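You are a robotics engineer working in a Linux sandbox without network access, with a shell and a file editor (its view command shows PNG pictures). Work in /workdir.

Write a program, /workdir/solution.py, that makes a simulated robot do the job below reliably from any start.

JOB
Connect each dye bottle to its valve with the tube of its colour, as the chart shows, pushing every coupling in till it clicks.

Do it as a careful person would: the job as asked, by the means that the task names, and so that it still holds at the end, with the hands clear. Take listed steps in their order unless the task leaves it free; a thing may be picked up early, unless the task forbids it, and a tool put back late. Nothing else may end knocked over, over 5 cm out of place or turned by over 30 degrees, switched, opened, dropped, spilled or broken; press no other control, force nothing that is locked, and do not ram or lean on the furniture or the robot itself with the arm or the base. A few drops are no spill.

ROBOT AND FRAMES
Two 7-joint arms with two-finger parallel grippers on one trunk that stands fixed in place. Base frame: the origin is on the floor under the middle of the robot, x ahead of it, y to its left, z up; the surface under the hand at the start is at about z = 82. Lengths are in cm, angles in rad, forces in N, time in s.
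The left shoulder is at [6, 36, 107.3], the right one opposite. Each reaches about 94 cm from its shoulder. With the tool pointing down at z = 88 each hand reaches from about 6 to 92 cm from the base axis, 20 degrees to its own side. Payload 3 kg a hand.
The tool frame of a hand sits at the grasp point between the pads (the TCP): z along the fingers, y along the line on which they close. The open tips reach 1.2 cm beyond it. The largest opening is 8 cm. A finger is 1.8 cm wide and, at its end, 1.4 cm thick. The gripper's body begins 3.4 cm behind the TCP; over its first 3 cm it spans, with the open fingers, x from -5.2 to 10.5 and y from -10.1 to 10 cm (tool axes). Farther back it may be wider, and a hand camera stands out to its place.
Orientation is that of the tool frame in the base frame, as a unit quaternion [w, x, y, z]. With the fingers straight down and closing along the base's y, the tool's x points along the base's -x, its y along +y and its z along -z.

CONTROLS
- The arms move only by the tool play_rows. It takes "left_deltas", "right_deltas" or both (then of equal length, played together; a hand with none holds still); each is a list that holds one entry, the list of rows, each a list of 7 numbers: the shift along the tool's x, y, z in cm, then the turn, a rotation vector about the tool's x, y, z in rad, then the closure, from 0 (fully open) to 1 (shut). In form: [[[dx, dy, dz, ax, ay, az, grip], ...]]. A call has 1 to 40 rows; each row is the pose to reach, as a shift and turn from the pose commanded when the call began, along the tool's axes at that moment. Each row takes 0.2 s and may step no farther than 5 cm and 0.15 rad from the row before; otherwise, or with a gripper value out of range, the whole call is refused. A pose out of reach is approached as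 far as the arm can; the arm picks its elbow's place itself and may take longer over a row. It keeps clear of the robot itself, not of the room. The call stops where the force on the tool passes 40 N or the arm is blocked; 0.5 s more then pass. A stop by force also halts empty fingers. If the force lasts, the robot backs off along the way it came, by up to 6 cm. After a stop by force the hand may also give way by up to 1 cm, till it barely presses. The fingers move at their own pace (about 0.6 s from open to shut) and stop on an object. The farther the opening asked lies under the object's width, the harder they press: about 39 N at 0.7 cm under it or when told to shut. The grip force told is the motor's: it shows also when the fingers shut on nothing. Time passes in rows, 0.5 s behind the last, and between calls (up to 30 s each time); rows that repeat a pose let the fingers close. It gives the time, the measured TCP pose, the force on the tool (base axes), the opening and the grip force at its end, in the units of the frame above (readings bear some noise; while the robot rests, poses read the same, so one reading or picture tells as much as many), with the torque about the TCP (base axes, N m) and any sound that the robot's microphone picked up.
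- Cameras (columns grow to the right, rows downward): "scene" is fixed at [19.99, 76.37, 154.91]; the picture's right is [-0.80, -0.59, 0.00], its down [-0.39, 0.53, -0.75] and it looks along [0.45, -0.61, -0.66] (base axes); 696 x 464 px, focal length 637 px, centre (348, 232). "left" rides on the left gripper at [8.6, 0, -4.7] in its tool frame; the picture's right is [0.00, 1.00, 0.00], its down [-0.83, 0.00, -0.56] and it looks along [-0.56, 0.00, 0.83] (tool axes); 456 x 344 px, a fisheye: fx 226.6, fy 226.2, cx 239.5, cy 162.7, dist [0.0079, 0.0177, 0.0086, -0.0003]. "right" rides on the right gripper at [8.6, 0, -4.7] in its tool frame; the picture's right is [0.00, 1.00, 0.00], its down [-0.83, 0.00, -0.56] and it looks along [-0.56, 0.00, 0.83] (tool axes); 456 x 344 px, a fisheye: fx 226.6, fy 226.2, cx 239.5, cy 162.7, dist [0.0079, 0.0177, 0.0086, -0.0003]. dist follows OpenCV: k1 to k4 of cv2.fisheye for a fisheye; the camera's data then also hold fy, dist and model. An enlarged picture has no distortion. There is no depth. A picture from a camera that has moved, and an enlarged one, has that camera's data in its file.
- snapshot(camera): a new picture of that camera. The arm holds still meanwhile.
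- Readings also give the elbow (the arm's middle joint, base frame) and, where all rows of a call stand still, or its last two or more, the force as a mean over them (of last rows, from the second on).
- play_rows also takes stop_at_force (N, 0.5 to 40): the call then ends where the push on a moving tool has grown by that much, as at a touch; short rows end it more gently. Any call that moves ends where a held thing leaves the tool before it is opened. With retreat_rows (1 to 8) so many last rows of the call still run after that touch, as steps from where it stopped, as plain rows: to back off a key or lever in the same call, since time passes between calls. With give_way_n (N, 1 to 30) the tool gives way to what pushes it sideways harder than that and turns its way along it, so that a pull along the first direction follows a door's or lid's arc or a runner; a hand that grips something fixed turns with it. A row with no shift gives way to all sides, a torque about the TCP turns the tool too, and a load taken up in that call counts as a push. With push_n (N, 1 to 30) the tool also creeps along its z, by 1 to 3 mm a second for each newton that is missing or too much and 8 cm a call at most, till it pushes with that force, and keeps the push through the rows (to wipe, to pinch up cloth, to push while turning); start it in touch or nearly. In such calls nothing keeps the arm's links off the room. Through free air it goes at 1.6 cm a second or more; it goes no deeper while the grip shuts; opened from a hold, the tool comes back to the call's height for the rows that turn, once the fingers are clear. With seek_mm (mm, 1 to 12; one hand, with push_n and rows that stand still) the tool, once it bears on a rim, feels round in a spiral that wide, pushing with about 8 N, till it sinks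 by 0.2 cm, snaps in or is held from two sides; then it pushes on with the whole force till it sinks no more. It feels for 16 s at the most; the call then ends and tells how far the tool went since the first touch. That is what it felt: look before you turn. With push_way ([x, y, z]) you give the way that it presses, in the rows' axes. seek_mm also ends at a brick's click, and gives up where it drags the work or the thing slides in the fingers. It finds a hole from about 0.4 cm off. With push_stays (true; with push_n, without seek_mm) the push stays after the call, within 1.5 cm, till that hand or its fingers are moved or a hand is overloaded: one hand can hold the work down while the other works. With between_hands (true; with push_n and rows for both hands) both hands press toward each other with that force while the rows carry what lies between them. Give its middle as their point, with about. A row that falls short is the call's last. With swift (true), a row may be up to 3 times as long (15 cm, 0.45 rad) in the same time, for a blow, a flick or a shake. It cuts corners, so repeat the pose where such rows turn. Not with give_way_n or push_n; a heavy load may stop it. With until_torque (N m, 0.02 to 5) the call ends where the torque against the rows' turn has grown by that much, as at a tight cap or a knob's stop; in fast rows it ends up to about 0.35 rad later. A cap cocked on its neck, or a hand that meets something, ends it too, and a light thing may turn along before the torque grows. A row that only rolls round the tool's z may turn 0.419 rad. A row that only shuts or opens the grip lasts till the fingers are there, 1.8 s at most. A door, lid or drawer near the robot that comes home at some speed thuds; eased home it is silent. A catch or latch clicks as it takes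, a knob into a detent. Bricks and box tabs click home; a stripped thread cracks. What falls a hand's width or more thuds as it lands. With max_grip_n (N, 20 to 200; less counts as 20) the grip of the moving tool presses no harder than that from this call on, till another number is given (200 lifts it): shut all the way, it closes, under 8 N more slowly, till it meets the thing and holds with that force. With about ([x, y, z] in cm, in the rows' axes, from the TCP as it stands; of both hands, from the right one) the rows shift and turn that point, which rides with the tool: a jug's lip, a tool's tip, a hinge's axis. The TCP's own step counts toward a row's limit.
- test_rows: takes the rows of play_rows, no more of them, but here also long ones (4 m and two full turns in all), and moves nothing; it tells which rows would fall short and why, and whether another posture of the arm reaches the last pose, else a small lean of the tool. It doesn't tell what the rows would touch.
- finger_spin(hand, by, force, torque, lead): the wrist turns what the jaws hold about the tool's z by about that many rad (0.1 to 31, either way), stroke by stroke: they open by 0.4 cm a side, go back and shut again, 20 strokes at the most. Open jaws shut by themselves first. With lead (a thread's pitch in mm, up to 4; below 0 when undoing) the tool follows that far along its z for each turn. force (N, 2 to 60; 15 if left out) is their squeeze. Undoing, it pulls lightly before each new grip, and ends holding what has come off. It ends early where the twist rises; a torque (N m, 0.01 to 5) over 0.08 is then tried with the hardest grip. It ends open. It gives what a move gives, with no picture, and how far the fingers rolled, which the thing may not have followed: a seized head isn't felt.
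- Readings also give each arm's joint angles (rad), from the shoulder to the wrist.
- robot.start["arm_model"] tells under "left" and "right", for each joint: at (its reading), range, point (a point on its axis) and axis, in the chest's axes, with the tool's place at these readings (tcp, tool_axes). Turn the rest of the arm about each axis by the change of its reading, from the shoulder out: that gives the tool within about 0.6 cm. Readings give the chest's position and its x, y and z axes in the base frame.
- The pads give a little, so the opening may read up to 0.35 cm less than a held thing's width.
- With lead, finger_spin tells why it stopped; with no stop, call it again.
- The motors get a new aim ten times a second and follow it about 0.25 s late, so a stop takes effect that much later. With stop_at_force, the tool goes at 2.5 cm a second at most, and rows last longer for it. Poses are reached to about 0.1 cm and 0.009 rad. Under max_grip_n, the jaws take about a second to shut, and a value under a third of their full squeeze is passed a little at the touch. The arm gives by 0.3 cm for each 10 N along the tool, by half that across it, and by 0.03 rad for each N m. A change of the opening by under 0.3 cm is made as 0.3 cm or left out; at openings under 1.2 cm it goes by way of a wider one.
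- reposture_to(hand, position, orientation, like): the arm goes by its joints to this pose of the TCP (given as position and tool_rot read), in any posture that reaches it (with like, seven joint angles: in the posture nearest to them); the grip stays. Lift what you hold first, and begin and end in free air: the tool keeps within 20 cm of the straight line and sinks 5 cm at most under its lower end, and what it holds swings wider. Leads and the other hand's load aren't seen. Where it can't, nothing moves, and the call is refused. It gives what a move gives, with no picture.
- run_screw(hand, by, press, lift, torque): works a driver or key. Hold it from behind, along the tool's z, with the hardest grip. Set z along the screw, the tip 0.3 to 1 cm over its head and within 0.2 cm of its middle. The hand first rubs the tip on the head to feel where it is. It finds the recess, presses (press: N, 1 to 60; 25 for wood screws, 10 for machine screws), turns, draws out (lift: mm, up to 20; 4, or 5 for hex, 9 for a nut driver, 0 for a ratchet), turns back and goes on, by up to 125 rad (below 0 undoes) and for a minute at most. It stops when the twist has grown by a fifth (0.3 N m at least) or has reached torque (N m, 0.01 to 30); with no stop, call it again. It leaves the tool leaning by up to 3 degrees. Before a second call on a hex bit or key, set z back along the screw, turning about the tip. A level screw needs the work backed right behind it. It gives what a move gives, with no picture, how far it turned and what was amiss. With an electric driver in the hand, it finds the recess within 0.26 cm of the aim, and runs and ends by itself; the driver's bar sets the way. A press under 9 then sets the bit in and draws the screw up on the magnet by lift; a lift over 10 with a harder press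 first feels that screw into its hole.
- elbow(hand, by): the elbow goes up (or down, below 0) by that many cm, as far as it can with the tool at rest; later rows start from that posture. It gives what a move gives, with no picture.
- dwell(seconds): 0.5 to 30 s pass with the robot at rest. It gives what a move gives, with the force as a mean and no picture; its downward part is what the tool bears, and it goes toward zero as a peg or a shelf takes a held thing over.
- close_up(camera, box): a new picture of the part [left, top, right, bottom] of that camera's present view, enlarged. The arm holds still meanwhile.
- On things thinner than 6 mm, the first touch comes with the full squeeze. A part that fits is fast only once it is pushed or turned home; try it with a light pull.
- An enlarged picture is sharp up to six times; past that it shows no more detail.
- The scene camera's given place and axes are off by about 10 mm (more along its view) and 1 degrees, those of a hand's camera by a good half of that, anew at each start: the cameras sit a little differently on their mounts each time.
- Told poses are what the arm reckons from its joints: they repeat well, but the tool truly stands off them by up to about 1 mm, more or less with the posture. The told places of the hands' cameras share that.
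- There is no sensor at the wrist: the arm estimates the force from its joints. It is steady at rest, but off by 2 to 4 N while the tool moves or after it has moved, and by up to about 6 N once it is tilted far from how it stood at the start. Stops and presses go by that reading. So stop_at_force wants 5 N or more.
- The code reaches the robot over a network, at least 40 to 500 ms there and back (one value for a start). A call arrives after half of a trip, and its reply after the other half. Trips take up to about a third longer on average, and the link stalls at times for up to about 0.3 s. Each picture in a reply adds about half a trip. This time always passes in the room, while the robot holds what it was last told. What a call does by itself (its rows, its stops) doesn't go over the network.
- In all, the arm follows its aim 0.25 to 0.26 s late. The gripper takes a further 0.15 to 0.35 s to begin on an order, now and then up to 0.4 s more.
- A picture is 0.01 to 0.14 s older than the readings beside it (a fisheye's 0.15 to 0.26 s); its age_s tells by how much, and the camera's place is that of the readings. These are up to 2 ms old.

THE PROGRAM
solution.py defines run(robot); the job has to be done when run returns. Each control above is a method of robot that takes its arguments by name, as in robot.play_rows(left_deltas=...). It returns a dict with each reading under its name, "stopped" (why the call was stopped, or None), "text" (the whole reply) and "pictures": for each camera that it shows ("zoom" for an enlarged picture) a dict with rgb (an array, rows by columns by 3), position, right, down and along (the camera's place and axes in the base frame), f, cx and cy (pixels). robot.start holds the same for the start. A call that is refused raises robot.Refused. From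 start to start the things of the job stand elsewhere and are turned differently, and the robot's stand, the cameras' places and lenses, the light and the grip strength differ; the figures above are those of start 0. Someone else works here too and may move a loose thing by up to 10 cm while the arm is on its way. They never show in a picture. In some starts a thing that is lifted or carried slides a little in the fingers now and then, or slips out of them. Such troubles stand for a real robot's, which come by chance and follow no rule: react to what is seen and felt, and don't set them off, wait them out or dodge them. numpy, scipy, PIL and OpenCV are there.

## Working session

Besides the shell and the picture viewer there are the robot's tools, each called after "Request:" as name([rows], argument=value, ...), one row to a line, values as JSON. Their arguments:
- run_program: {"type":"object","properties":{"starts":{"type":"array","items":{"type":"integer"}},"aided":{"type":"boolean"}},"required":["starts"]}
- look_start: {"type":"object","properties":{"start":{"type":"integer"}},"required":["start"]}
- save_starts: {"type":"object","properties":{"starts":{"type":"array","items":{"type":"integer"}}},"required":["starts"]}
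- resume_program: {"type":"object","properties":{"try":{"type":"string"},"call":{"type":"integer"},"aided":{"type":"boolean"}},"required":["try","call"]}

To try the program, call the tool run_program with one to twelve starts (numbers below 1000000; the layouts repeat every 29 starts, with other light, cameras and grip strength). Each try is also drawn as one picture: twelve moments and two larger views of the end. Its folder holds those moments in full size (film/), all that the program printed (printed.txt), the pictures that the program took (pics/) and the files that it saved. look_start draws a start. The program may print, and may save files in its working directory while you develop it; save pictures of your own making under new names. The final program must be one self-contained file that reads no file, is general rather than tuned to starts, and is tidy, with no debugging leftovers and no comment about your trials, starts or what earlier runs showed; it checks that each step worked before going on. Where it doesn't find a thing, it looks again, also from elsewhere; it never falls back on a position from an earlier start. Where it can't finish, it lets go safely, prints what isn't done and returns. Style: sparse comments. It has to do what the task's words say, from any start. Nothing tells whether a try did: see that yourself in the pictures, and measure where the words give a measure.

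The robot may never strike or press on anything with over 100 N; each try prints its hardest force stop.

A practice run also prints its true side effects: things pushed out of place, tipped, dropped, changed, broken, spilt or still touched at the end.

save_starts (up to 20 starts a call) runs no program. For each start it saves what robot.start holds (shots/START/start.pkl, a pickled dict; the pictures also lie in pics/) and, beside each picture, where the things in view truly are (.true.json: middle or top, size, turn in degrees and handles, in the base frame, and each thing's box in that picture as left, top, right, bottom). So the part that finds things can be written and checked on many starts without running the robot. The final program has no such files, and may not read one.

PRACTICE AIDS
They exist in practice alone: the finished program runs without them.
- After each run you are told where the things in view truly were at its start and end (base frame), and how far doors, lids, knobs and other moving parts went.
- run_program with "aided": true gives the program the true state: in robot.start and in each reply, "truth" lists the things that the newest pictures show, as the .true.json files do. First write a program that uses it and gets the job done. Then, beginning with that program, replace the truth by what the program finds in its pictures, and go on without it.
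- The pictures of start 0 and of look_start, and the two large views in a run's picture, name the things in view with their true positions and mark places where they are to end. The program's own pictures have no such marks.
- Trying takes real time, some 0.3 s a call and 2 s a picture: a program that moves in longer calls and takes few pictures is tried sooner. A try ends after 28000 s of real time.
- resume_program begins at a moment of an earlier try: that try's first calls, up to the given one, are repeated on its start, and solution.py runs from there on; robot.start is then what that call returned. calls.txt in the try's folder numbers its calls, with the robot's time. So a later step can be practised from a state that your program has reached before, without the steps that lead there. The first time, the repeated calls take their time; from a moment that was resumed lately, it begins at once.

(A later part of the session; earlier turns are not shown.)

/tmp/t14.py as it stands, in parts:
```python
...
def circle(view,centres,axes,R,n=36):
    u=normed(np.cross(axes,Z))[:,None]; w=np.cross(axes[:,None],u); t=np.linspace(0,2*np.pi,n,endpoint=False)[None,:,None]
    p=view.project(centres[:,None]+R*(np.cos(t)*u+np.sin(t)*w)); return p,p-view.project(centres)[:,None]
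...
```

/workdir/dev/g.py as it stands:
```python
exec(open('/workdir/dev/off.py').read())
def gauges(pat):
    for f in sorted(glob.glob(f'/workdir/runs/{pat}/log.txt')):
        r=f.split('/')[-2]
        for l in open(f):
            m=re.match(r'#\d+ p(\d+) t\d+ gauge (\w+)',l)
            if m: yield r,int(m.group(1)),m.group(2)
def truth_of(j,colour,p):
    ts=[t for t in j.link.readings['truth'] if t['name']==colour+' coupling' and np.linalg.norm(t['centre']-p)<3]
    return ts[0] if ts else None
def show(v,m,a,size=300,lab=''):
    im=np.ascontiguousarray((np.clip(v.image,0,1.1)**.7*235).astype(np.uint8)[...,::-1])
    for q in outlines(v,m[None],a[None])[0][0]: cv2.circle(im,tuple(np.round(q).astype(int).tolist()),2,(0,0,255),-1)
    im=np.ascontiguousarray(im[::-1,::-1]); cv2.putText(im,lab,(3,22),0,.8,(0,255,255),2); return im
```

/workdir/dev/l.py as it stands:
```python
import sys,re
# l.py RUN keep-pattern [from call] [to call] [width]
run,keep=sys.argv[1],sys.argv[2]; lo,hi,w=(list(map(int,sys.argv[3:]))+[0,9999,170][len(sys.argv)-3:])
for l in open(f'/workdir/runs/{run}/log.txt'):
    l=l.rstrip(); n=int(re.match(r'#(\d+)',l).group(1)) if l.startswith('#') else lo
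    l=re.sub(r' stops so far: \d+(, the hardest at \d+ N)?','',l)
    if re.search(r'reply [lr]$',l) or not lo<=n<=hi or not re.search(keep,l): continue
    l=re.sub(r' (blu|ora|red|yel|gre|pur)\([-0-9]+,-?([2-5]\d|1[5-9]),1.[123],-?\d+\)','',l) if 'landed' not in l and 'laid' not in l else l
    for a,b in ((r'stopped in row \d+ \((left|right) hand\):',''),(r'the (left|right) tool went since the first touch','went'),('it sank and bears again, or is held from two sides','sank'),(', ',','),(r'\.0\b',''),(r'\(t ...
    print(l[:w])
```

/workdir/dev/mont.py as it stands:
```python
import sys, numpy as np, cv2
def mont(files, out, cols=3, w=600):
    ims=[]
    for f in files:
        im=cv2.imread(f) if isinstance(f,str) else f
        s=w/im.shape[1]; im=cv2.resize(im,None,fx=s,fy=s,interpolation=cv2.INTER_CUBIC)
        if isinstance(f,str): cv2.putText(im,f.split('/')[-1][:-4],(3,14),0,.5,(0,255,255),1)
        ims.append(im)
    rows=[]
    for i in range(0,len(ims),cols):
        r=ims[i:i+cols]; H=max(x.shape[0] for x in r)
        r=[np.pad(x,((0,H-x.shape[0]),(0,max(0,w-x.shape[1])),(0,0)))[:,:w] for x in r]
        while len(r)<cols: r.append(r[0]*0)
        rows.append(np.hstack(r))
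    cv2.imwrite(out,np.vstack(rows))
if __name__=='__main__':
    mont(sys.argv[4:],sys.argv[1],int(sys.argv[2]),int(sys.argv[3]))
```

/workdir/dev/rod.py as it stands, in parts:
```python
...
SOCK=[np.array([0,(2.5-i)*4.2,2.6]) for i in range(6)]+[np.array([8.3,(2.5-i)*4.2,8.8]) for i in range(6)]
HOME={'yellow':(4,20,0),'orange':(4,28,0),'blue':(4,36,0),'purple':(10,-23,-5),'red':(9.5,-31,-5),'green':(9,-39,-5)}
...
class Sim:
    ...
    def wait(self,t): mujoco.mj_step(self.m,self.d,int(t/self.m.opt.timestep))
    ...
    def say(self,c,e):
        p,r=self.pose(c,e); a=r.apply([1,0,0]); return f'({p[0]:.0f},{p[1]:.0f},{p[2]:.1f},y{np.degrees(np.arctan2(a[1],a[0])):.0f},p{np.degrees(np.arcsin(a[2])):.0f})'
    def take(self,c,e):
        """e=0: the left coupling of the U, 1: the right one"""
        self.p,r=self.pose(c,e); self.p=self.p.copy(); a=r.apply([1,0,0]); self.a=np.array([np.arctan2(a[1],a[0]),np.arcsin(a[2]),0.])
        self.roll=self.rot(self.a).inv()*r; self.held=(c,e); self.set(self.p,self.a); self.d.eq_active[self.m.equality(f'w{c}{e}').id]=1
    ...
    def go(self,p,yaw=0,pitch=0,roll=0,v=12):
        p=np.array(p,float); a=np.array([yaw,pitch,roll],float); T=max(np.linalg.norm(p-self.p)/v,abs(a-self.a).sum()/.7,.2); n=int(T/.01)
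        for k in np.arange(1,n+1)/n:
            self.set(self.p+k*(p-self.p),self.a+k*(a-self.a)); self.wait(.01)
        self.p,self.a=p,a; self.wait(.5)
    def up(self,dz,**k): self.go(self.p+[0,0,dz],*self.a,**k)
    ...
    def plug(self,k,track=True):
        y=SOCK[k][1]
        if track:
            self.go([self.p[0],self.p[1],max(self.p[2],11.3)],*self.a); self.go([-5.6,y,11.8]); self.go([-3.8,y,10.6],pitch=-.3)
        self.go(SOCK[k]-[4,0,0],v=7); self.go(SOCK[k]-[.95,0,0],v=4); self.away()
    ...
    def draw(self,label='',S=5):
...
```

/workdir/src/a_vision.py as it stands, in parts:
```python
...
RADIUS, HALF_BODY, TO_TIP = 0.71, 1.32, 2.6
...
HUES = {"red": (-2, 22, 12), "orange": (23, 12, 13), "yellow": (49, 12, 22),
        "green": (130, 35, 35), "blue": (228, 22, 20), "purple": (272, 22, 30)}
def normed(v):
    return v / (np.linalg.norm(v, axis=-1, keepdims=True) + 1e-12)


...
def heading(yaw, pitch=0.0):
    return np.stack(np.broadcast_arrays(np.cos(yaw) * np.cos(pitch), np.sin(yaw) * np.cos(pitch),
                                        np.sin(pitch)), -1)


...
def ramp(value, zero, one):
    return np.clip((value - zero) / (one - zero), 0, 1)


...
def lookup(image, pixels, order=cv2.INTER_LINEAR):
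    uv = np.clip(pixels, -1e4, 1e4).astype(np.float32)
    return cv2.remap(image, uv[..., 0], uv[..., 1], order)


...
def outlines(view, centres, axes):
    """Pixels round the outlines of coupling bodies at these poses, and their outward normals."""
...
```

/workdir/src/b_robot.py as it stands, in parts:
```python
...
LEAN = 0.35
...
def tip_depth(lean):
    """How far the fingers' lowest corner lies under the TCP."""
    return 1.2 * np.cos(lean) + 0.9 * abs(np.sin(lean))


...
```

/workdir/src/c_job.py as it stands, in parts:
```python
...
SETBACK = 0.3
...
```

View /workdir/pics/m.png

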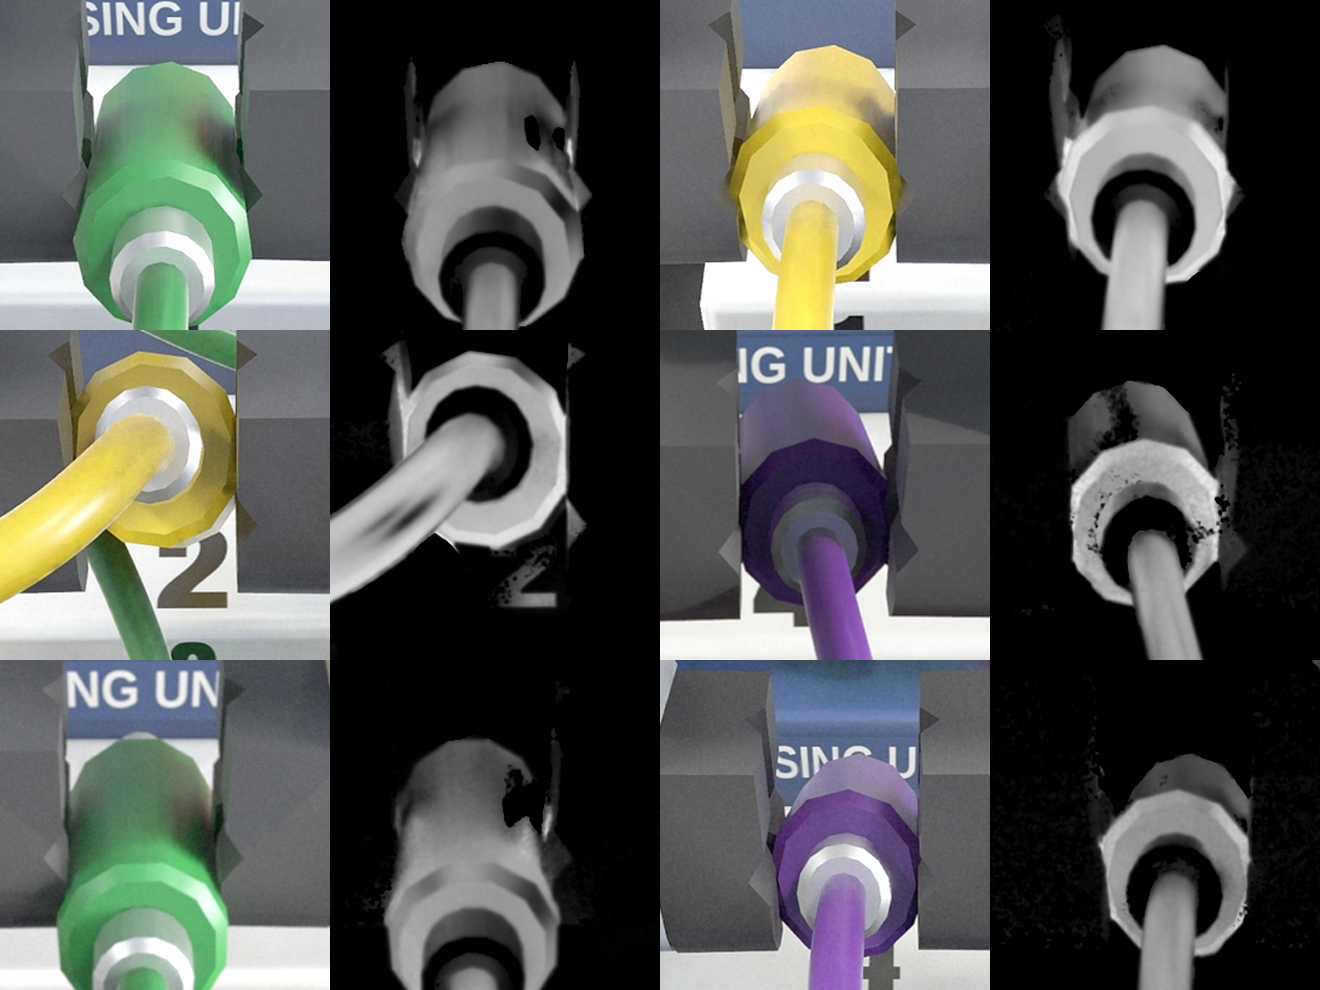

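```bash
cd /workdir && cat > /tmp/t15.py <<'E'
import sys; __name__='x'
exec(open('/tmp/t14.py').read())
def purity(v,c,blur=1.0):
    hue,sat,val=cv2.split(cv2.cvtColor(cv2.GaussianBlur(v.image,(0,0),blur),cv2.COLOR_RGB2HSV))
    mid,b,a=HUES[c]; off=(hue-mid+180)%360-180; return (ramp(off,-b-3,-b+3)*ramp(off,a+3,a-3)*sat).astype(np.float32)
def fit(view,B,frame,centre,spread,Rf,Df,wf):
    scale=view.f[0]/np.linalg.norm(view.place-centre); random=np.random.default_rng(0)
    def poses(values): return centre+values[:,:3]@frame.T, heading(values[:,3],values[:,4])@frame.T
    def steps(values,image,reach):
        m,a=poses(values)
        for (points,normals),w in ((outlines(view,m,a),1),(circle(view,m-Df*a,a,Rf),-wf)):
            offset=normed(normals)*max(1.2,reach*scale); inner,outer=lookup(image,points-offset),lookup(image,points+offset); L=np.linalg.norm(normals,axis=-1)
            yield np.sign(w)*(inner-outer), abs(w)*L/L.sum(1,keepdims=True)
    mean,cov=np.zeros(5),np.diag(np.square(spread))
    for reach in (0.25,0.12,0.06,0.025):
        image=cv2.GaussianBlur(B,(0,0),max(.3,.5*reach*scale)); cov+=np.diag(np.square(.4*reach*np.array(spread)))
        for _ in range(7):
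            values=random.multivariate_normal(mean,cov,300); score=sum((s*w).sum(1) for s,w in steps(values,image,reach))
            best=values[np.argsort(.004*np.square(values/spread).sum(1)-score)[:30]]; cov=(best-mean).T@(best-mean)/len(best); mean=best.mean(0)
    return mean,[float(((s>.3)*w).sum()/w.sum()) for s,w in steps(mean[None],B,.07)],poses(mean[None])
def one(g,Rf=.4,Df=1.85,wf=.5,lo=.05,hi=.22):
    r,n,c,tp,v,pos,frame,t=g; rise=tip_depth(LEAN)-RADIUS+.05; mid=pos+frame@[SETBACK+rise*np.tan(LEAN),0,-rise]
    return fit(v,ramp(purity(v,c),lo,hi).astype(np.float32),frame,mid,np.array([.5,.06,.25,.04,.15]),Rf,Df,wf)
if len(sys.argv)<2:
  ims=[]
  for g in G:
    mean,sh,(m,a)=one(g); r,n,c,tp,v,pos,frame,t=g
    print(r[9:],n,c[:3],mean,np.round(sh,2),tp and round(tp,2),tp and round(mean[4]-tp,2), None if not t else ((m[0]+.33*a[0]-t['centre'])@frame).round(2))
    im=np.ascontiguousarray((np.clip(v.image,0,1.1)**.7*235).astype(np.uint8)[...,::-1])
    for q in [*outlines(v,m,a)[0][0],*circle(v,m-1.85*a,a,.4)[0][0]]: cv2.circle(im,tuple(np.round(q).astype(int).tolist()),1,(0,0,255),-1)
    s=im.shape[0]; ims.append(np.ascontiguousarray(im[::-1,::-1][s//5:s*9//10,s//5:s*4//5]))
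  mont([ims[i] for i in (2,4,5,8,10,13,17,20,21,25,28,30)],'/workdir/pics/m.png',6,260)
E
time python /tmp/t15.py
```

```text
0 19 pur [ 0.02  0.02  0.09 -0.    0.08] [0.79 0.81] None None None
0 21 pur [0.01 0.01 0.13 0.   0.09] [0.8  0.79] None None None
0 27 gre [0.07 0.02 0.   0.   0.09] [0.85 0.79] 0.08 0.01 [ 0.11 -0.03  0.17]
0 32 gre [ 0.56  0.12  0.28 -0.01 -0.03] [0.92 0.78] -0.03 0.01 [-0.05  0.13  0.12]
0 46 yel [ 0.41  0.09  0.16 -0.    0.03] [0.84 0.76] 0.02 0.01 [0.07 0.08 0.12]
0 59 yel [ 0.16  0.06  0.53 -0.01 -0.18] [0.91 0.47] -0.28 0.1 [-0.24  0.13  0.27]
0 61 yel [ 0.17  0.04  0.51 -0.01 -0.18] [0.92 0.59] -0.25 0.08 [-0.24  0.03  0.3 ]
0 63 yel [-0.17  0.11  0.2  -0.03  0.17] [0.47 0.31] -0.22 0.39 [-0.53  0.17  0.11]
0 68 yel [ 0.35  0.03  0.46 -0.02 -0.21] [1.   0.67] -0.26 0.05 [-0.13  0.04  0.22]
0 70 yel [ 0.32  0.04  0.43 -0.02 -0.21] [1.   0.67] -0.25 0.04 [-0.2   0.02  0.22]
13 19 pur [ 1.44  0.01 -0.01  0.02  0.06] [0.89 0.78] None None None
18 19 pur [-0.14  0.06 -0.06 -0.01  0.06] [0.86 0.79] None None None
18 25 gre [-0.13  0.09 -0.02 -0.    0.08] [0.88 0.79] 0.07 0.01 [-0.14  0.11 -0.  ]
2 20 pur [-0.09  0.2   0.17 -0.    0.04] [0.85 0.78] None None None
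2 22 pur [-0.09  0.16  0.19 -0.    0.05] [0.9  0.78] None None None
2 31 pur [-0.06  0.16  0.26 -0.01 -0.03] [0.85 0.78] None None None
2 33 pur [ 0.07  0.2   0.24 -0.   -0.01] [0.83 0.78] None None None
2 35 pur [0.05 0.17 0.27 0.   0.04] [0.82 0.78] None None None
2 41 pur [-0.17  0.19  0.18 -0.    0.03] [0.85 0.78] None None None
2 47 pur [-0.47  0.16  0.15 -0.04 -0.13] [0.72 0.75] None None None
2 53 gre [ 0.03  0.16 -0.19 -0.01  0.2 ] [0.87 0.71] 0.18 0.02 [0.12 0.19 0.13]
2 55 gre [-0.    0.19 -0.17 -0.    0.27] [0.79 0.6 ] 0.26 0.01 [0.14 0.19 0.12]
2 65 gre [-0.12  0.15  0.03 -0.01  0.09] [0.77 0.78] 0.09 0.0 [0.1  0.13 0.05]
2 67 gre [-0.26  0.19  0.09 -0.    0.09] [0.75 0.78] 0.09 0.0 [-0.08  0.24  0.19]
2 69 gre [-0.2   0.18  0.06  0.    0.09] [0.75 0.78] 0.08 0.01 [-0.05  0.16  0.14]
2 76 gre [-0.81  0.17  0.18 -0.02 -0.  ] [0.74 0.78] 0.0 -0.0 [0.02 0.19 0.17]
2 78 gre [-0.73  0.18  0.12 -0.01  0.04] [0.74 0.78] 0.03 0.01 [0.12 0.21 0.1 ]
2 80 gre [-0.73  0.18  0.1  -0.01  0.05] [0.7  0.78] 0.04 0.01 [0.12 0.19 0.13]
24 19 pur [ 1.06 -0.11 -0.05 -0.    0.01] [0.94 0.75] None None None
24 25 gre [-0.13 -0.13 -0.19  0.    0.04] [0.9  0.78] 0.05 -0.01 [ 0.17 -0.32 -0.23]
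24 27 gre [-0.52 -0.11 -0.37  0.01 -0.03] [0.92 0.78] -0.03 0.01 [ 0.19 -0.29 -0.18]
real	0m5.280s
user	0m5.219s
sys	0m0.223s
```

View /workdir/pics/m.png

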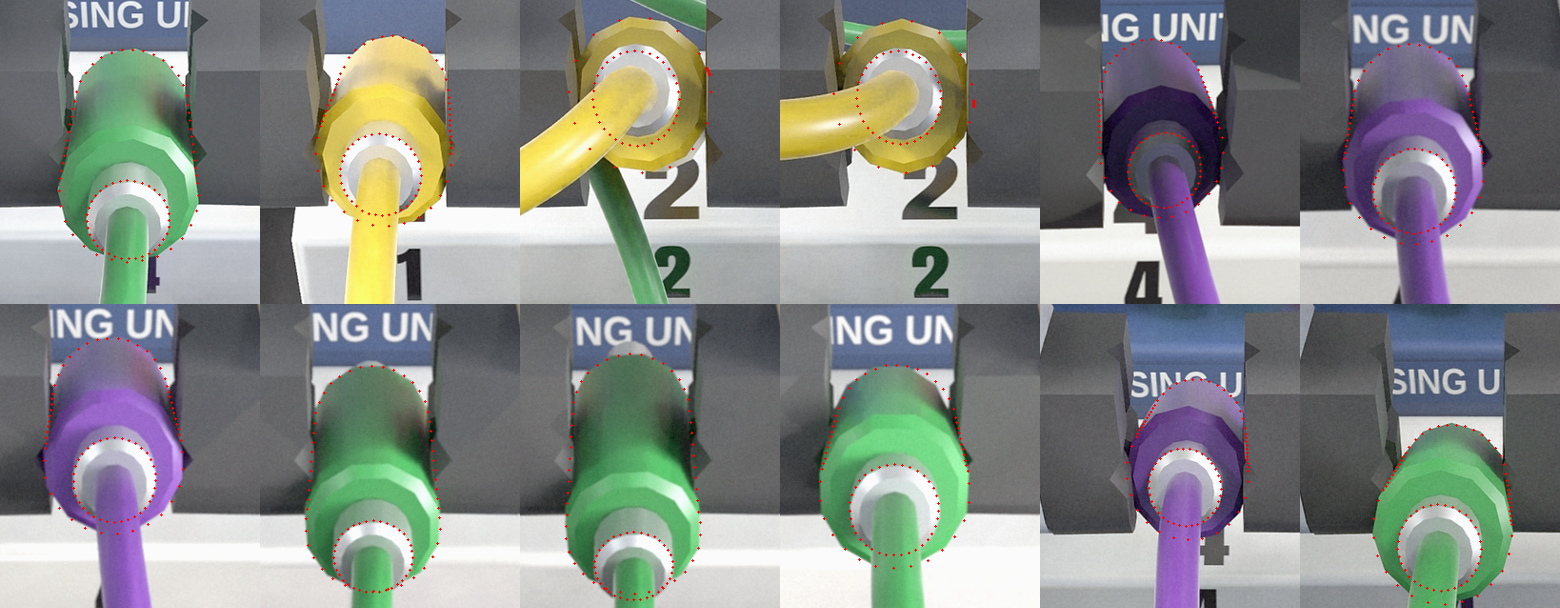

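```bash
cd /workdir && cat > /tmp/t16.py <<'E'
import sys; sys.argv.append('x')
exec(open('/tmp/t15.py').read())
T=[g for g in G if g[3] is not None]
for kw in [dict(Rf=.4,Df=1.85),dict(Rf=.38,Df=1.85),dict(Rf=.38,Df=1.7),dict(Rf=.36,Df=1.8),dict(Rf=.38,Df=1.8,wf=1),dict(Rf=.38,Df=1.8,lo=.08,hi=.3),dict(Rf=.38,Df=1.8,wf=1,lo=.08,hi=.3),dict(Rf=.38,Df=1.95,wf=1,lo=.08,hi=.3)]:
    o=[one(g,**kw) for g in T]
    print(kw,np.round([100*(m[0][4]-g[3]) for m,g in zip(o,T)]).astype(int),np.mean([m[1] for m in o],0), np.round([one(G[i],**kw)[0][4] for i in (10,15,16,17,19,28)],2))
E
time python /tmp/t16.py
```

```text
{'Rf': 0.4, 'Df': 1.85} [ 1  1  1 10  8 39  5  4  1  2  1  0  0  1  0  1  1 -1  1] [0.83 0.71] [ 0.06 -0.03 -0.01  0.04 -0.13  0.01]
{'Rf': 0.38, 'Df': 1.85} [ 0 -1 -1 10  8 39  5  4  0  0  1 -2 -1 -1 -2  0  0 -2 -1] [0.85 0.69] [ 0.05 -0.04 -0.02  0.02 -0.13  0.  ]
{'Rf': 0.38, 'Df': 1.7} [ 1  1  1 10  8 40  6  4  1  3  3  0  1  1 -1  1  1 -1  0] [0.81 0.68] [ 0.06 -0.03 -0.02  0.03 -0.13  0.01]
{'Rf': 0.36, 'Df': 1.8} [-2 -1 -1 10  8 39  5  4 -2 -1  1 -2 -2 -1 -4 -2 -2 -3 -1] [0.85 0.61] [ 0.04 -0.05 -0.03  0.02 -0.14 -0.  ]
{'Rf': 0.38, 'Df': 1.8, 'wf': 1} [ 0  0  0 41 38 41  5  4  0  1  2 -1 -1 -1 -1  0  0 -2  0] [0.8 0.7] [ 0.05 -0.03 -0.02  0.02 -0.13 -0.  ]
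{'Rf': 0.38, 'Df': 1.8, 'lo': 0.08, 'hi': 0.3} [-2  0  0 10  8 39  5  4  0  0  2  0 -1 -1 -2  0  0 -2 -1] [0.86 0.69] [ 0.05 -0.03 -0.11  0.02 -0.14 -0.  ]
{'Rf': 0.38, 'Df': 1.8, 'wf': 1, 'lo': 0.08, 'hi': 0.3} [-1  0 -1  7 39 39  5  4  0  1  0 -1 -1 -1 -1  0 -1 -2 -1] [0.83 0.71] [ 0.05 -0.12 -0.13  0.03 -0.14 -0.01]
{'Rf': 0.38, 'Df': 1.95, 'wf': 1, 'lo': 0.08, 'hi': 0.3} [-1 -1 -2 36 37 35  5  4 -1 -2 -2 -2 -2 -2 -3 -1 -1 -3 -1] [0.82 0.7 ] [ 0.03 -0.04 -0.11 -0.08 -0.14 -0.01]
real	0m28.304s
user	0m28.006s
sys	0m0.525s
```

```bash
cd /workdir && cat > /tmp/t17.py <<'E'
import sys; sys.argv.append('x')
exec(open('/tmp/t15.py').read())
ims=[]
for i in (16,19,7,26):
    r,n,c,tp,v,pos,frame,t=G[i]; s=v.image.shape[0]
    hue,sat,val=cv2.split(cv2.cvtColor(cv2.GaussianBlur(v.image,(0,0),1.5),cv2.COLOR_RGB2HSV))
    for im in (v.image**.7*235,np.dstack([purity(v,c)*600]*3),np.dstack([sat*600]*3)):
        ims.append(np.ascontiguousarray(np.clip(im,0,255).astype(np.uint8)[::-1,::-1,::-1][s//5:s*4//5,s//5:s*4//5]))
mont(ims,'/workdir/pics/m.png',6,270)
E
python /tmp/t17.py
```

```text
(no output)
```

View /workdir/pics/m.png

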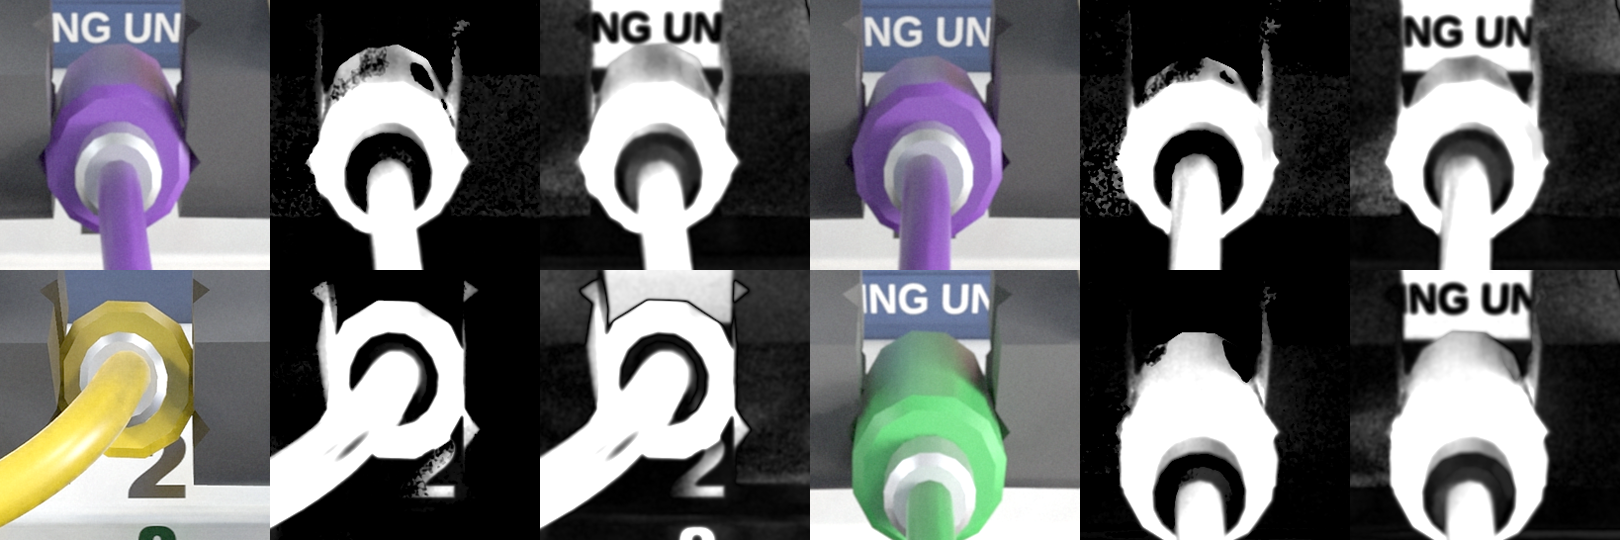

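```bash
cd /workdir && cat > /tmp/r3.py <<'E'
exec(open('/workdir/dev/rod.py').read())
from multiprocessing import Pool
H=dict(HOME,purple=(19,-29,-32),red=(15,-36,-32),green=(11,-43,-32))
def hoist(S,over):
    S.up(14); S.go([min(S.p[0],-1),S.p[1],36.6],pitch=.35); S.go([over[0]+.9,over[1],36.6],pitch=.35,v=10); S.wait(1); c,e=S.held; t=S.say(c,1-e)
    S.go([over[0]+.9,over[1],11.2],v=9); return t,S.say(c,1-e)
def f(par):
    S=Sim(['green'],home=H,**par)
    S.take('green',0); a=hoist(S,(-6,14.5)); S.plug(9); o=[a,S.say('green',1)]; S.draw(str(par)); F=S.frames
    S=Sim(['purple','yellow'],home=H,**par)
    S.take('purple',1); a=hoist(S,(-6,-22.5)); S.plug(3); o+=[a[1],S.say('purple',0)]
    S.take('yellow',0); a=hoist(S,(-10,16)); S.plug(0); o+=[a,S.say('yellow',1)]; S.draw(); print(par,*o,flush=True)
    return F+S.frames
P=[dict(EI=e,mu=m,L=L,w=w) for e,m,L,w in((5e-5,.1,.34,.015),(1e-4,.2,.345,.015),(1e-4,.3,.345,.006),(2e-4,.3,.35,.015),(2e-4,.6,.35,.015),(1e-4,.1,.345,.025))]
ims=sum(Pool(2).map(f,P),[])
mont([i[:230] for i in ims],'/workdir/pics/m.png',4,420)
E
time python /tmp/r3.py; python dev/l.py 020_start0 "landed|seen" 160 190 300
```

```text
{'EI': 5e-05, 'mu': 0.1, 'L': 0.34, 'w': 0.015} ('(-10,11,2.2,y-83,p-71)', '(-7,3,0.7,y-45,p0)') (-0,6,0.7,y96,p0) (-1,-29,1.4,y-32,p-9) (5,-20,1.4,y-23,p-9) ('(-11,16,2.6,y19,p-63)', '(-4,19,1.2,y20,p-0)') (-5,19,1.3,y52,p-7)
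{'EI': 0.0001, 'mu': 0.2, 'L': 0.345, 'w': 0.015} ('(-11,12,2.3,y-81,p-81)', '(-6,5,0.7,y-38,p0)') (-0,6,0.7,y93,p0) (-5,-28,1.5,y-47,p15) (-9,-14,0.7,y-77,p0) ('(-13,16,2.8,y10,p-78)', '(-7,18,1.2,y14,p-1)') (-6,19,1.3,y57,p-7)
{'EI': 0.0001, 'mu': 0.3, 'L': 0.345, 'w': 0.006} ('(-12,14,2.3,y-75,p-86)', '(-14,13,1.0,y10,p-20)') (-12,12,0.7,y116,p-0) (-6,-29,1.5,y-47,p15) (-10,-16,0.7,y-78,p0) ('(-15,16,2.8,y-2,p-85)', '(-16,16,2.4,y57,p-12)') (-17,16,0.7,y131,p0)
{'EI': 0.0002, 'mu': 0.3, 'L': 0.35, 'w': 0.015} ('(-12,12,2.9,y-70,p-83)', '(-5,5,0.7,y-27,p-0)') (-1,6,0.7,y90,p-0) (-4,-21,0.7,y-7,p-0) (-8,-12,0.7,y-71,p0) ('(-15,16,2.8,y-5,p-86)', '(-6,20,1.2,y28,p-2)') (-7,20,1.3,y62,p-7)
{'EI': 0.0002, 'mu': 0.6, 'L': 0.35, 'w': 0.015} ('(-12,14,2.7,y-78,p-86)', '(-14,13,1.0,y49,p-20)') (-13,12,0.7,y121,p0) (-14,-20,1.0,y37,p-20) (-15,-17,0.7,y-98,p0) ('(-15,16,2.8,y-4,p-85)', '(-16,16,2.5,y62,p-19)') (-16,15,2.2,y130,p14)
{'EI': 0.0001, 'mu': 0.1, 'L': 0.345, 'w': 0.025} ('(-11,12,2.3,y-80,p-80)', '(-6,2,0.7,y-39,p0)') (-0,7,0.7,y90,p0) (-4,-26,1.4,y-43,p16) (-6,-10,0.7,y-64,p0) ('(-12,16,2.7,y13,p-70)', '(-4,18,1.3,y16,p-3)') (-6,19,1.3,y59,p-7)
#163 p43 t292 landed [-10.12,15.88,9.41] blu(4,33,1.1,0) blu(4,37,1.1,0) ora(4,29,1.1,0) ora(5,26,1.1,1) red(14,-38,1.1,-32) red(16,-34,1.1,-32) yel(-6,17,1.1,20) yel(-9,16,11.2,0)
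#181 p47 t324 seen yellow [52.82,19.5,83.13] [.41,.91,.02] [-6.68,17.35,-1.53] 0 [8.01,.5] TRUE ([52.8,19.6,83.2],65,1)
#181 p47 t324 seen yellow [49.42,12.55,83] [-.8,-.6,-.05] [-10.02,10.37,-1.66] 2.38 [.22,.22] TRUE ([52.8,19.6,83.2],65,1)
#184 p48 t332 seen yellow [53.04,19.36,83.13] [.42,.91,-.04] [-6.45,17.21,-1.53] 0 [9.11,.63] TRUE ([52.8,19.6,83.2],65,1)
#184 p48 t332 seen yellow [49.56,12.25,82.96] [.82,.57,0] [-9.88,10.08,-1.7] .42 [0,0] TRUE ([52.8,19.6,83.2],65,1)
real	0m48.606s
user	1m28.962s
sys	0m0.167s
```

View /workdir/pics/m.png

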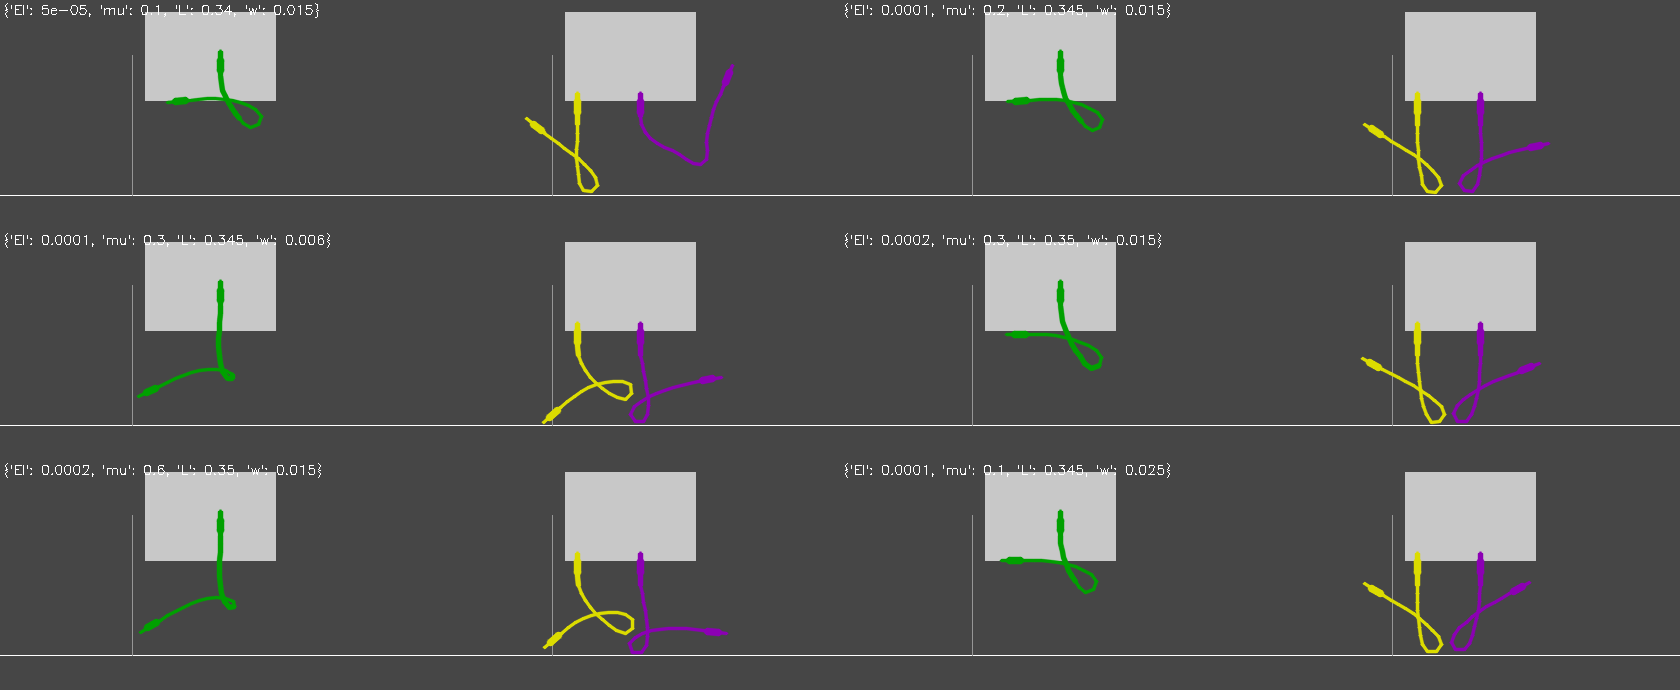

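```bash
cd /workdir && cat >> dev/rod.py <<'E'
PAR=[dict(EI=1e-4,mu=.2,L=.34),dict(EI=2e-4,mu=.3,L=.345),dict(EI=1e-4,mu=.35,L=.34)]
FAR=dict(HOME,purple=(19,-29,-32),red=(15,-36,-32),green=(11,-43,-32))
def hoist(S,over,top=39,end=None,yaw=0):
    S.up(14); S.go([min(S.p[0],-1),S.p[1],top],pitch=.35); S.go([over[0]+.9,over[1],top],yaw,pitch=.35,v=10); S.wait(1); c,e=S.held
    end=over if end is None else end
    S.go([end[0]+.9,end[1],11.2],yaw,v=9); return S.say(c,1-e)
E
cat > /tmp/r4.py <<'E'
exec(open('/workdir/dev/rod.py').read())
from multiprocessing import Pool
def f(a):
    (c,e,k,over),par=a
    S=Sim([c],home=FAR,**par); S.take(c,e)
    l=hoist(S,over) if over else S.up(10)
    S.plug(k); o=S.say(c,1-e); S.draw(f'{c} {k} {over} {o}')
    return S.frames[0][:230],f'{c} {k} {over} {l} -> {o}'
C=[('purple',0,3,(-6,-14)),('purple',0,10,(-6,-16)),('purple',0,8,(-8,-12)),('yellow',1,7,None),('yellow',1,2,None),('yellow',1,9,None),('green',1,9,(-8,10)),('purple',0,5,(-6,-18))]
o=Pool(2).map(f,[(c,p) for c in C for p in PAR])
mont([i for i,_ in o],'/workdir/pics/m.png',6,300)
for _,t in o: print(t)
E
time python /tmp/r4.py
```

```text
purple 3 (-6, -14) (-5,-24,0.7,y-32,p0) -> (-6,-19,0.7,y-50,p0)
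purple 3 (-6, -14) (-6,-20,0.7,y-22,p-0) -> (-7,-17,0.7,y-48,p0)
purple 3 (-6, -14) (-16,-23,0.7,y-88,p0) -> (-15,-22,0.7,y-84,p0)
purple 10 (-6, -16) (-5,-25,0.7,y-32,p0) -> (-6,-24,0.7,y-83,p0)
purple 10 (-6, -16) (-5,-23,0.7,y-21,p-0) -> (-5,-21,0.7,y-80,p-0)
purple 10 (-6, -16) (-12,-25,0.7,y-64,p0) -> (-12,-25,0.7,y-105,p0)
purple 8 (-8, -12) (-7,-19,0.7,y-27,p0) -> (-8,-16,0.7,y-90,p0)
purple 8 (-8, -12) (-8,-20,0.7,y-29,p-0) -> (-9,-14,0.7,y-94,p-0)
purple 8 (-8, -12) (-9,-18,0.7,y-30,p0) -> (-10,-18,0.7,y-99,p0)
yellow 7 None None -> (-1,19,1.3,y58,p-6)
yellow 7 None None -> (-6,19,1.3,y80,p-7)
yellow 7 None None -> (4,22,1.2,y43,p-1)
yellow 2 None None -> (-3,18,1.3,y35,p-8)
yellow 2 None None -> (-4,18,1.3,y38,p-8)
yellow 2 None None -> (2,20,1.3,y34,p-3)
yellow 9 None None -> (-3,18,1.4,y77,p-9)
yellow 9 None None -> (-4,18,1.4,y80,p-9)
yellow 9 None None -> (-1,19,1.3,y64,p-8)
green 9 (-8, 10) (-4,14,0.7,y9,p0) -> (-4,13,0.7,y74,p0)
green 9 (-8, 10) (-6,14,0.7,y8,p-0) -> (-5,13,0.7,y80,p-0)
green 9 (-8, 10) (-17,13,0.7,y71,p0) -> (-17,13,0.7,y121,p0)
purple 5 (-6, -18) (-5,-25,0.7,y-28,p0) -> (-5,-24,0.7,y-38,p0)
purple 5 (-6, -18) (-4,-25,0.7,y-18,p-0) -> (-5,-24,0.7,y-37,p0)
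purple 5 (-6, -18) (-7,-23,0.7,y-23,p0) -> (-7,-23,0.7,y-43,p0)
real	0m22.549s
user	0m41.350s
sys	0m0.169s
```

View /workdir/pics/m.png

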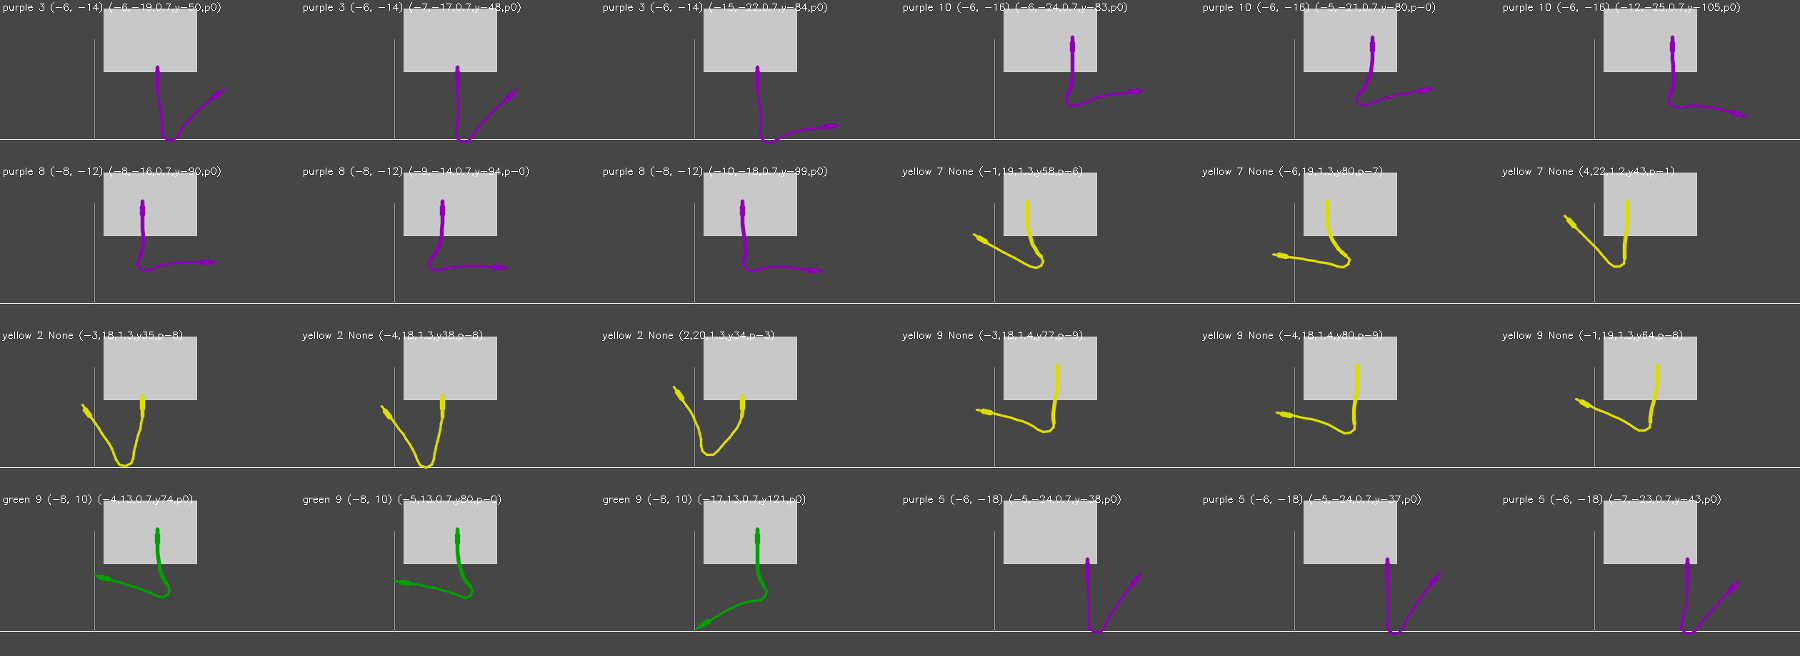

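```bash
cd /workdir && cat > /tmp/r5.py <<'E'
exec(open('/workdir/dev/rod.py').read())
from multiprocessing import Pool
T={'yellow':(0,7),'green':(1,9),'red':(2,6),'purple':(3,11),'blue':(4,8),'orange':(5,10)}
def f(a):
    order,par=a; S=Sim(list(T),**par); out=[]
    for c,side,land in order:
        v,b=T[c]; e=1 if side>0 else 0
        S.take(c,e); l=hoist(S,land) if land else S.up(10)
        S.plug(v); o=S.say(c,1-e); S.draw(f'{c} {o}'); out.append(f'{c} {l} {o}')
        S.take(c,1-e); S.up(10); S.plug(b)
    S.draw('end'); S.draw('end')
    return [i[:230] for i in S.frames[:-1]]+[S.frames[-1][85:]],out
O7=[('purple',-1,(-8,-12)),('yellow',1,None),('green',1,(-8,16)),('red',1,(-8,15)),('blue',-1,(-8,-15)),('orange',-1,(-8,-17))]
O10=[('green',-1,(-8,-3)),('purple',-1,(-8,-12)),('yellow',1,None),('red',1,(-8,15)),('blue',-1,(-8,-15)),('orange',-1,(-8,-17))]
o=Pool(2).map(f,[(O7,PAR[0]),(O10,PAR[1])])
mont(sum([i for i,_ in o],[]),'/workdir/pics/m.png',4,420)
for _,t in o: print(*t,sep='\n')
E
sed -i 's/,1.5))/,1.0))/g' dev/rod.py; time python /tmp/r5.py
```

```text
purple (-2,-12,0.7,y8,p-0) (-3,-12,0.7,y-23,p0)
yellow None (1,20,1.2,y10,p0)
green (-3,20,1.2,y7,p-0) (-3,19,1.2,y28,p-0)
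red (-4,-6,1.5,y-48,p-24) (-7,-9,0.8,y-59,p-4)
blue (-4,10,3.8,y7,p-40) (-5,10,3.8,y-2,p-23)
orange (-10,-15,0.8,y45,p2) (-4,-16,0.7,y-11,p0)
green (-9,-11,0.7,y-31,p-0) (-8,-10,0.7,y-55,p0)
purple (-10,-16,0.7,y-15,p-1) (-9,-15,0.7,y-53,p0)
yellow None (-4,18,1.2,y21,p-0)
red (-17,16,1.0,y-48,p-21) (-15,13,0.7,y76,p0)
blue (-12,-18,0.9,y-11,p-9) (-11,-18,0.7,y-62,p0)
orange (-6,-15,0.7,y24,p-0) (-2,-15,0.7,y-9,p0)
real	3m29.114s
user	5m51.564s
sys	0m0.204s
```

View /workdir/pics/m.png

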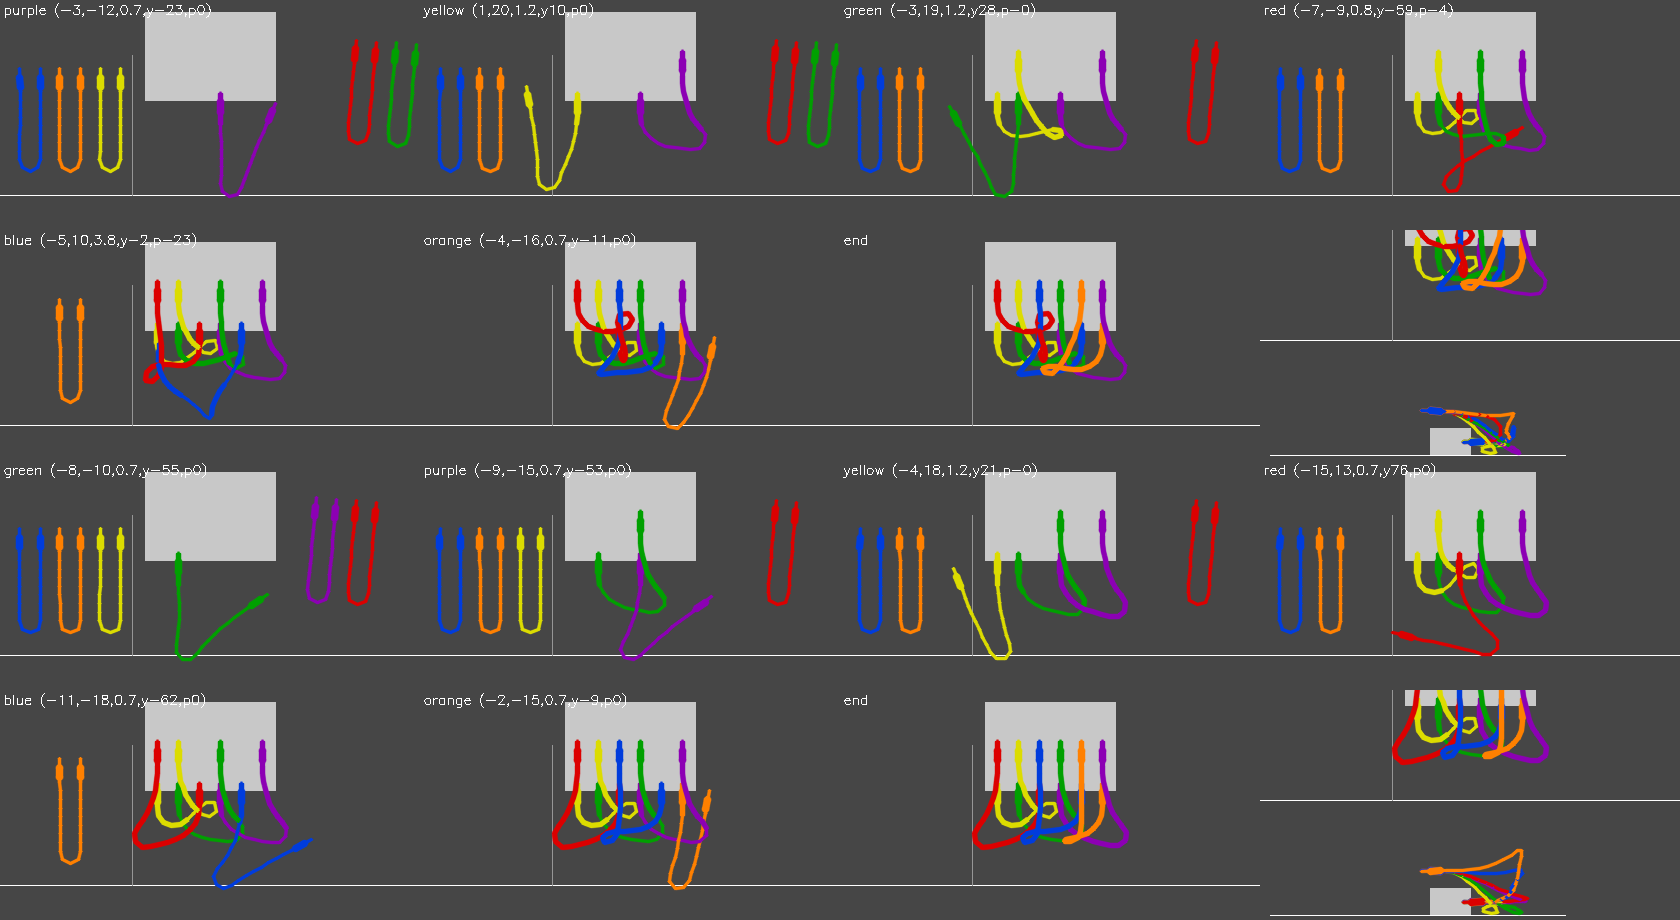

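```bash
cd /workdir && cat > /tmp/r6.py <<'E'
exec(open('/workdir/dev/rod.py').read())
from multiprocessing import Pool
T={'yellow':(0,7),'green':(1,9),'red':(2,6),'purple':(3,11),'blue':(4,8),'orange':(5,10)}
def land(S,v,th=-1.05,a=22,b=14,top=44):
    h=np.array([np.cos(th),np.sin(th),0]); ap=np.array([-19,SOCK[v][1],0]); c,e=S.held
    S.up(22); S.go([-9,S.p[1],top],pitch=.35); S.go(ap+a*h+[0,0,top],th,.35,v=10); S.wait(1)
    S.go(ap+a*h+[0,0,36],th,.35,v=8); S.go(ap+b*h+[0,0,12],th,v=9); return S.say(c,1-e)
def f(a):
    par,kw=a; S=Sim(list(T),**par); out=[]
    for c in T:
        v,b=T[c]; e=0
        S.take(c,e); l=land(S,v,**kw)
        S.plug(v); o=S.say(c,1-e); S.draw(f'{c} {o}'); out.append(f'{c} {l} {o}')
        S.take(c,1-e); S.up(10); S.plug(b)
    S.draw('end'); S.draw('end')
    return [i[:230] for i in S.frames[:-1]]+[S.frames[-1][85:]],out
o=Pool(2).map(f,[(PAR[0],{}),(PAR[2],{})])
mont(sum([i for i,_ in o],[]),'/workdir/pics/m.png',4,420)
for _,t in o: print(*t,sep='\n')
E
time python /tmp/r6.py
```

```text
yellow (-13,-5,0.7,y-64,p-0) (-12,-5,0.7,y-69,p0)
green (-10,-8,0.7,y-48,p-0) (-10,-8,0.7,y-60,p0)
red (-10,-12,0.7,y-43,p-0) (-9,-12,0.7,y-57,p0)
purple (-11,-15,0.7,y-40,p0) (-10,-14,0.7,y-57,p0)
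blue (-13,-22,0.7,y-62,p0) (-12,-22,0.7,y-68,p0)
orange (-12,-26,0.7,y-58,p0) (-12,-26,0.7,y-67,p0)
yellow (-14,-2,0.7,y-61,p-0) (-14,-2,0.7,y-67,p0)
green (-12,-5,0.7,y-37,p-0) (-11,-6,0.7,y-61,p0)
red (-12,-9,0.7,y-31,p-0) (-11,-9,0.7,y-61,p0)
purple (-11,-15,0.7,y-40,p-0) (-11,-15,0.7,y-59,p0)
blue (-14,-19,0.7,y-61,p-0) (-14,-19,0.7,y-71,p0)
orange (-11,-26,1.4,y-55,p14) (-11,-26,0.7,y-70,p0)
real	3m29.408s
user	6m52.929s
sys	0m0.175s
```

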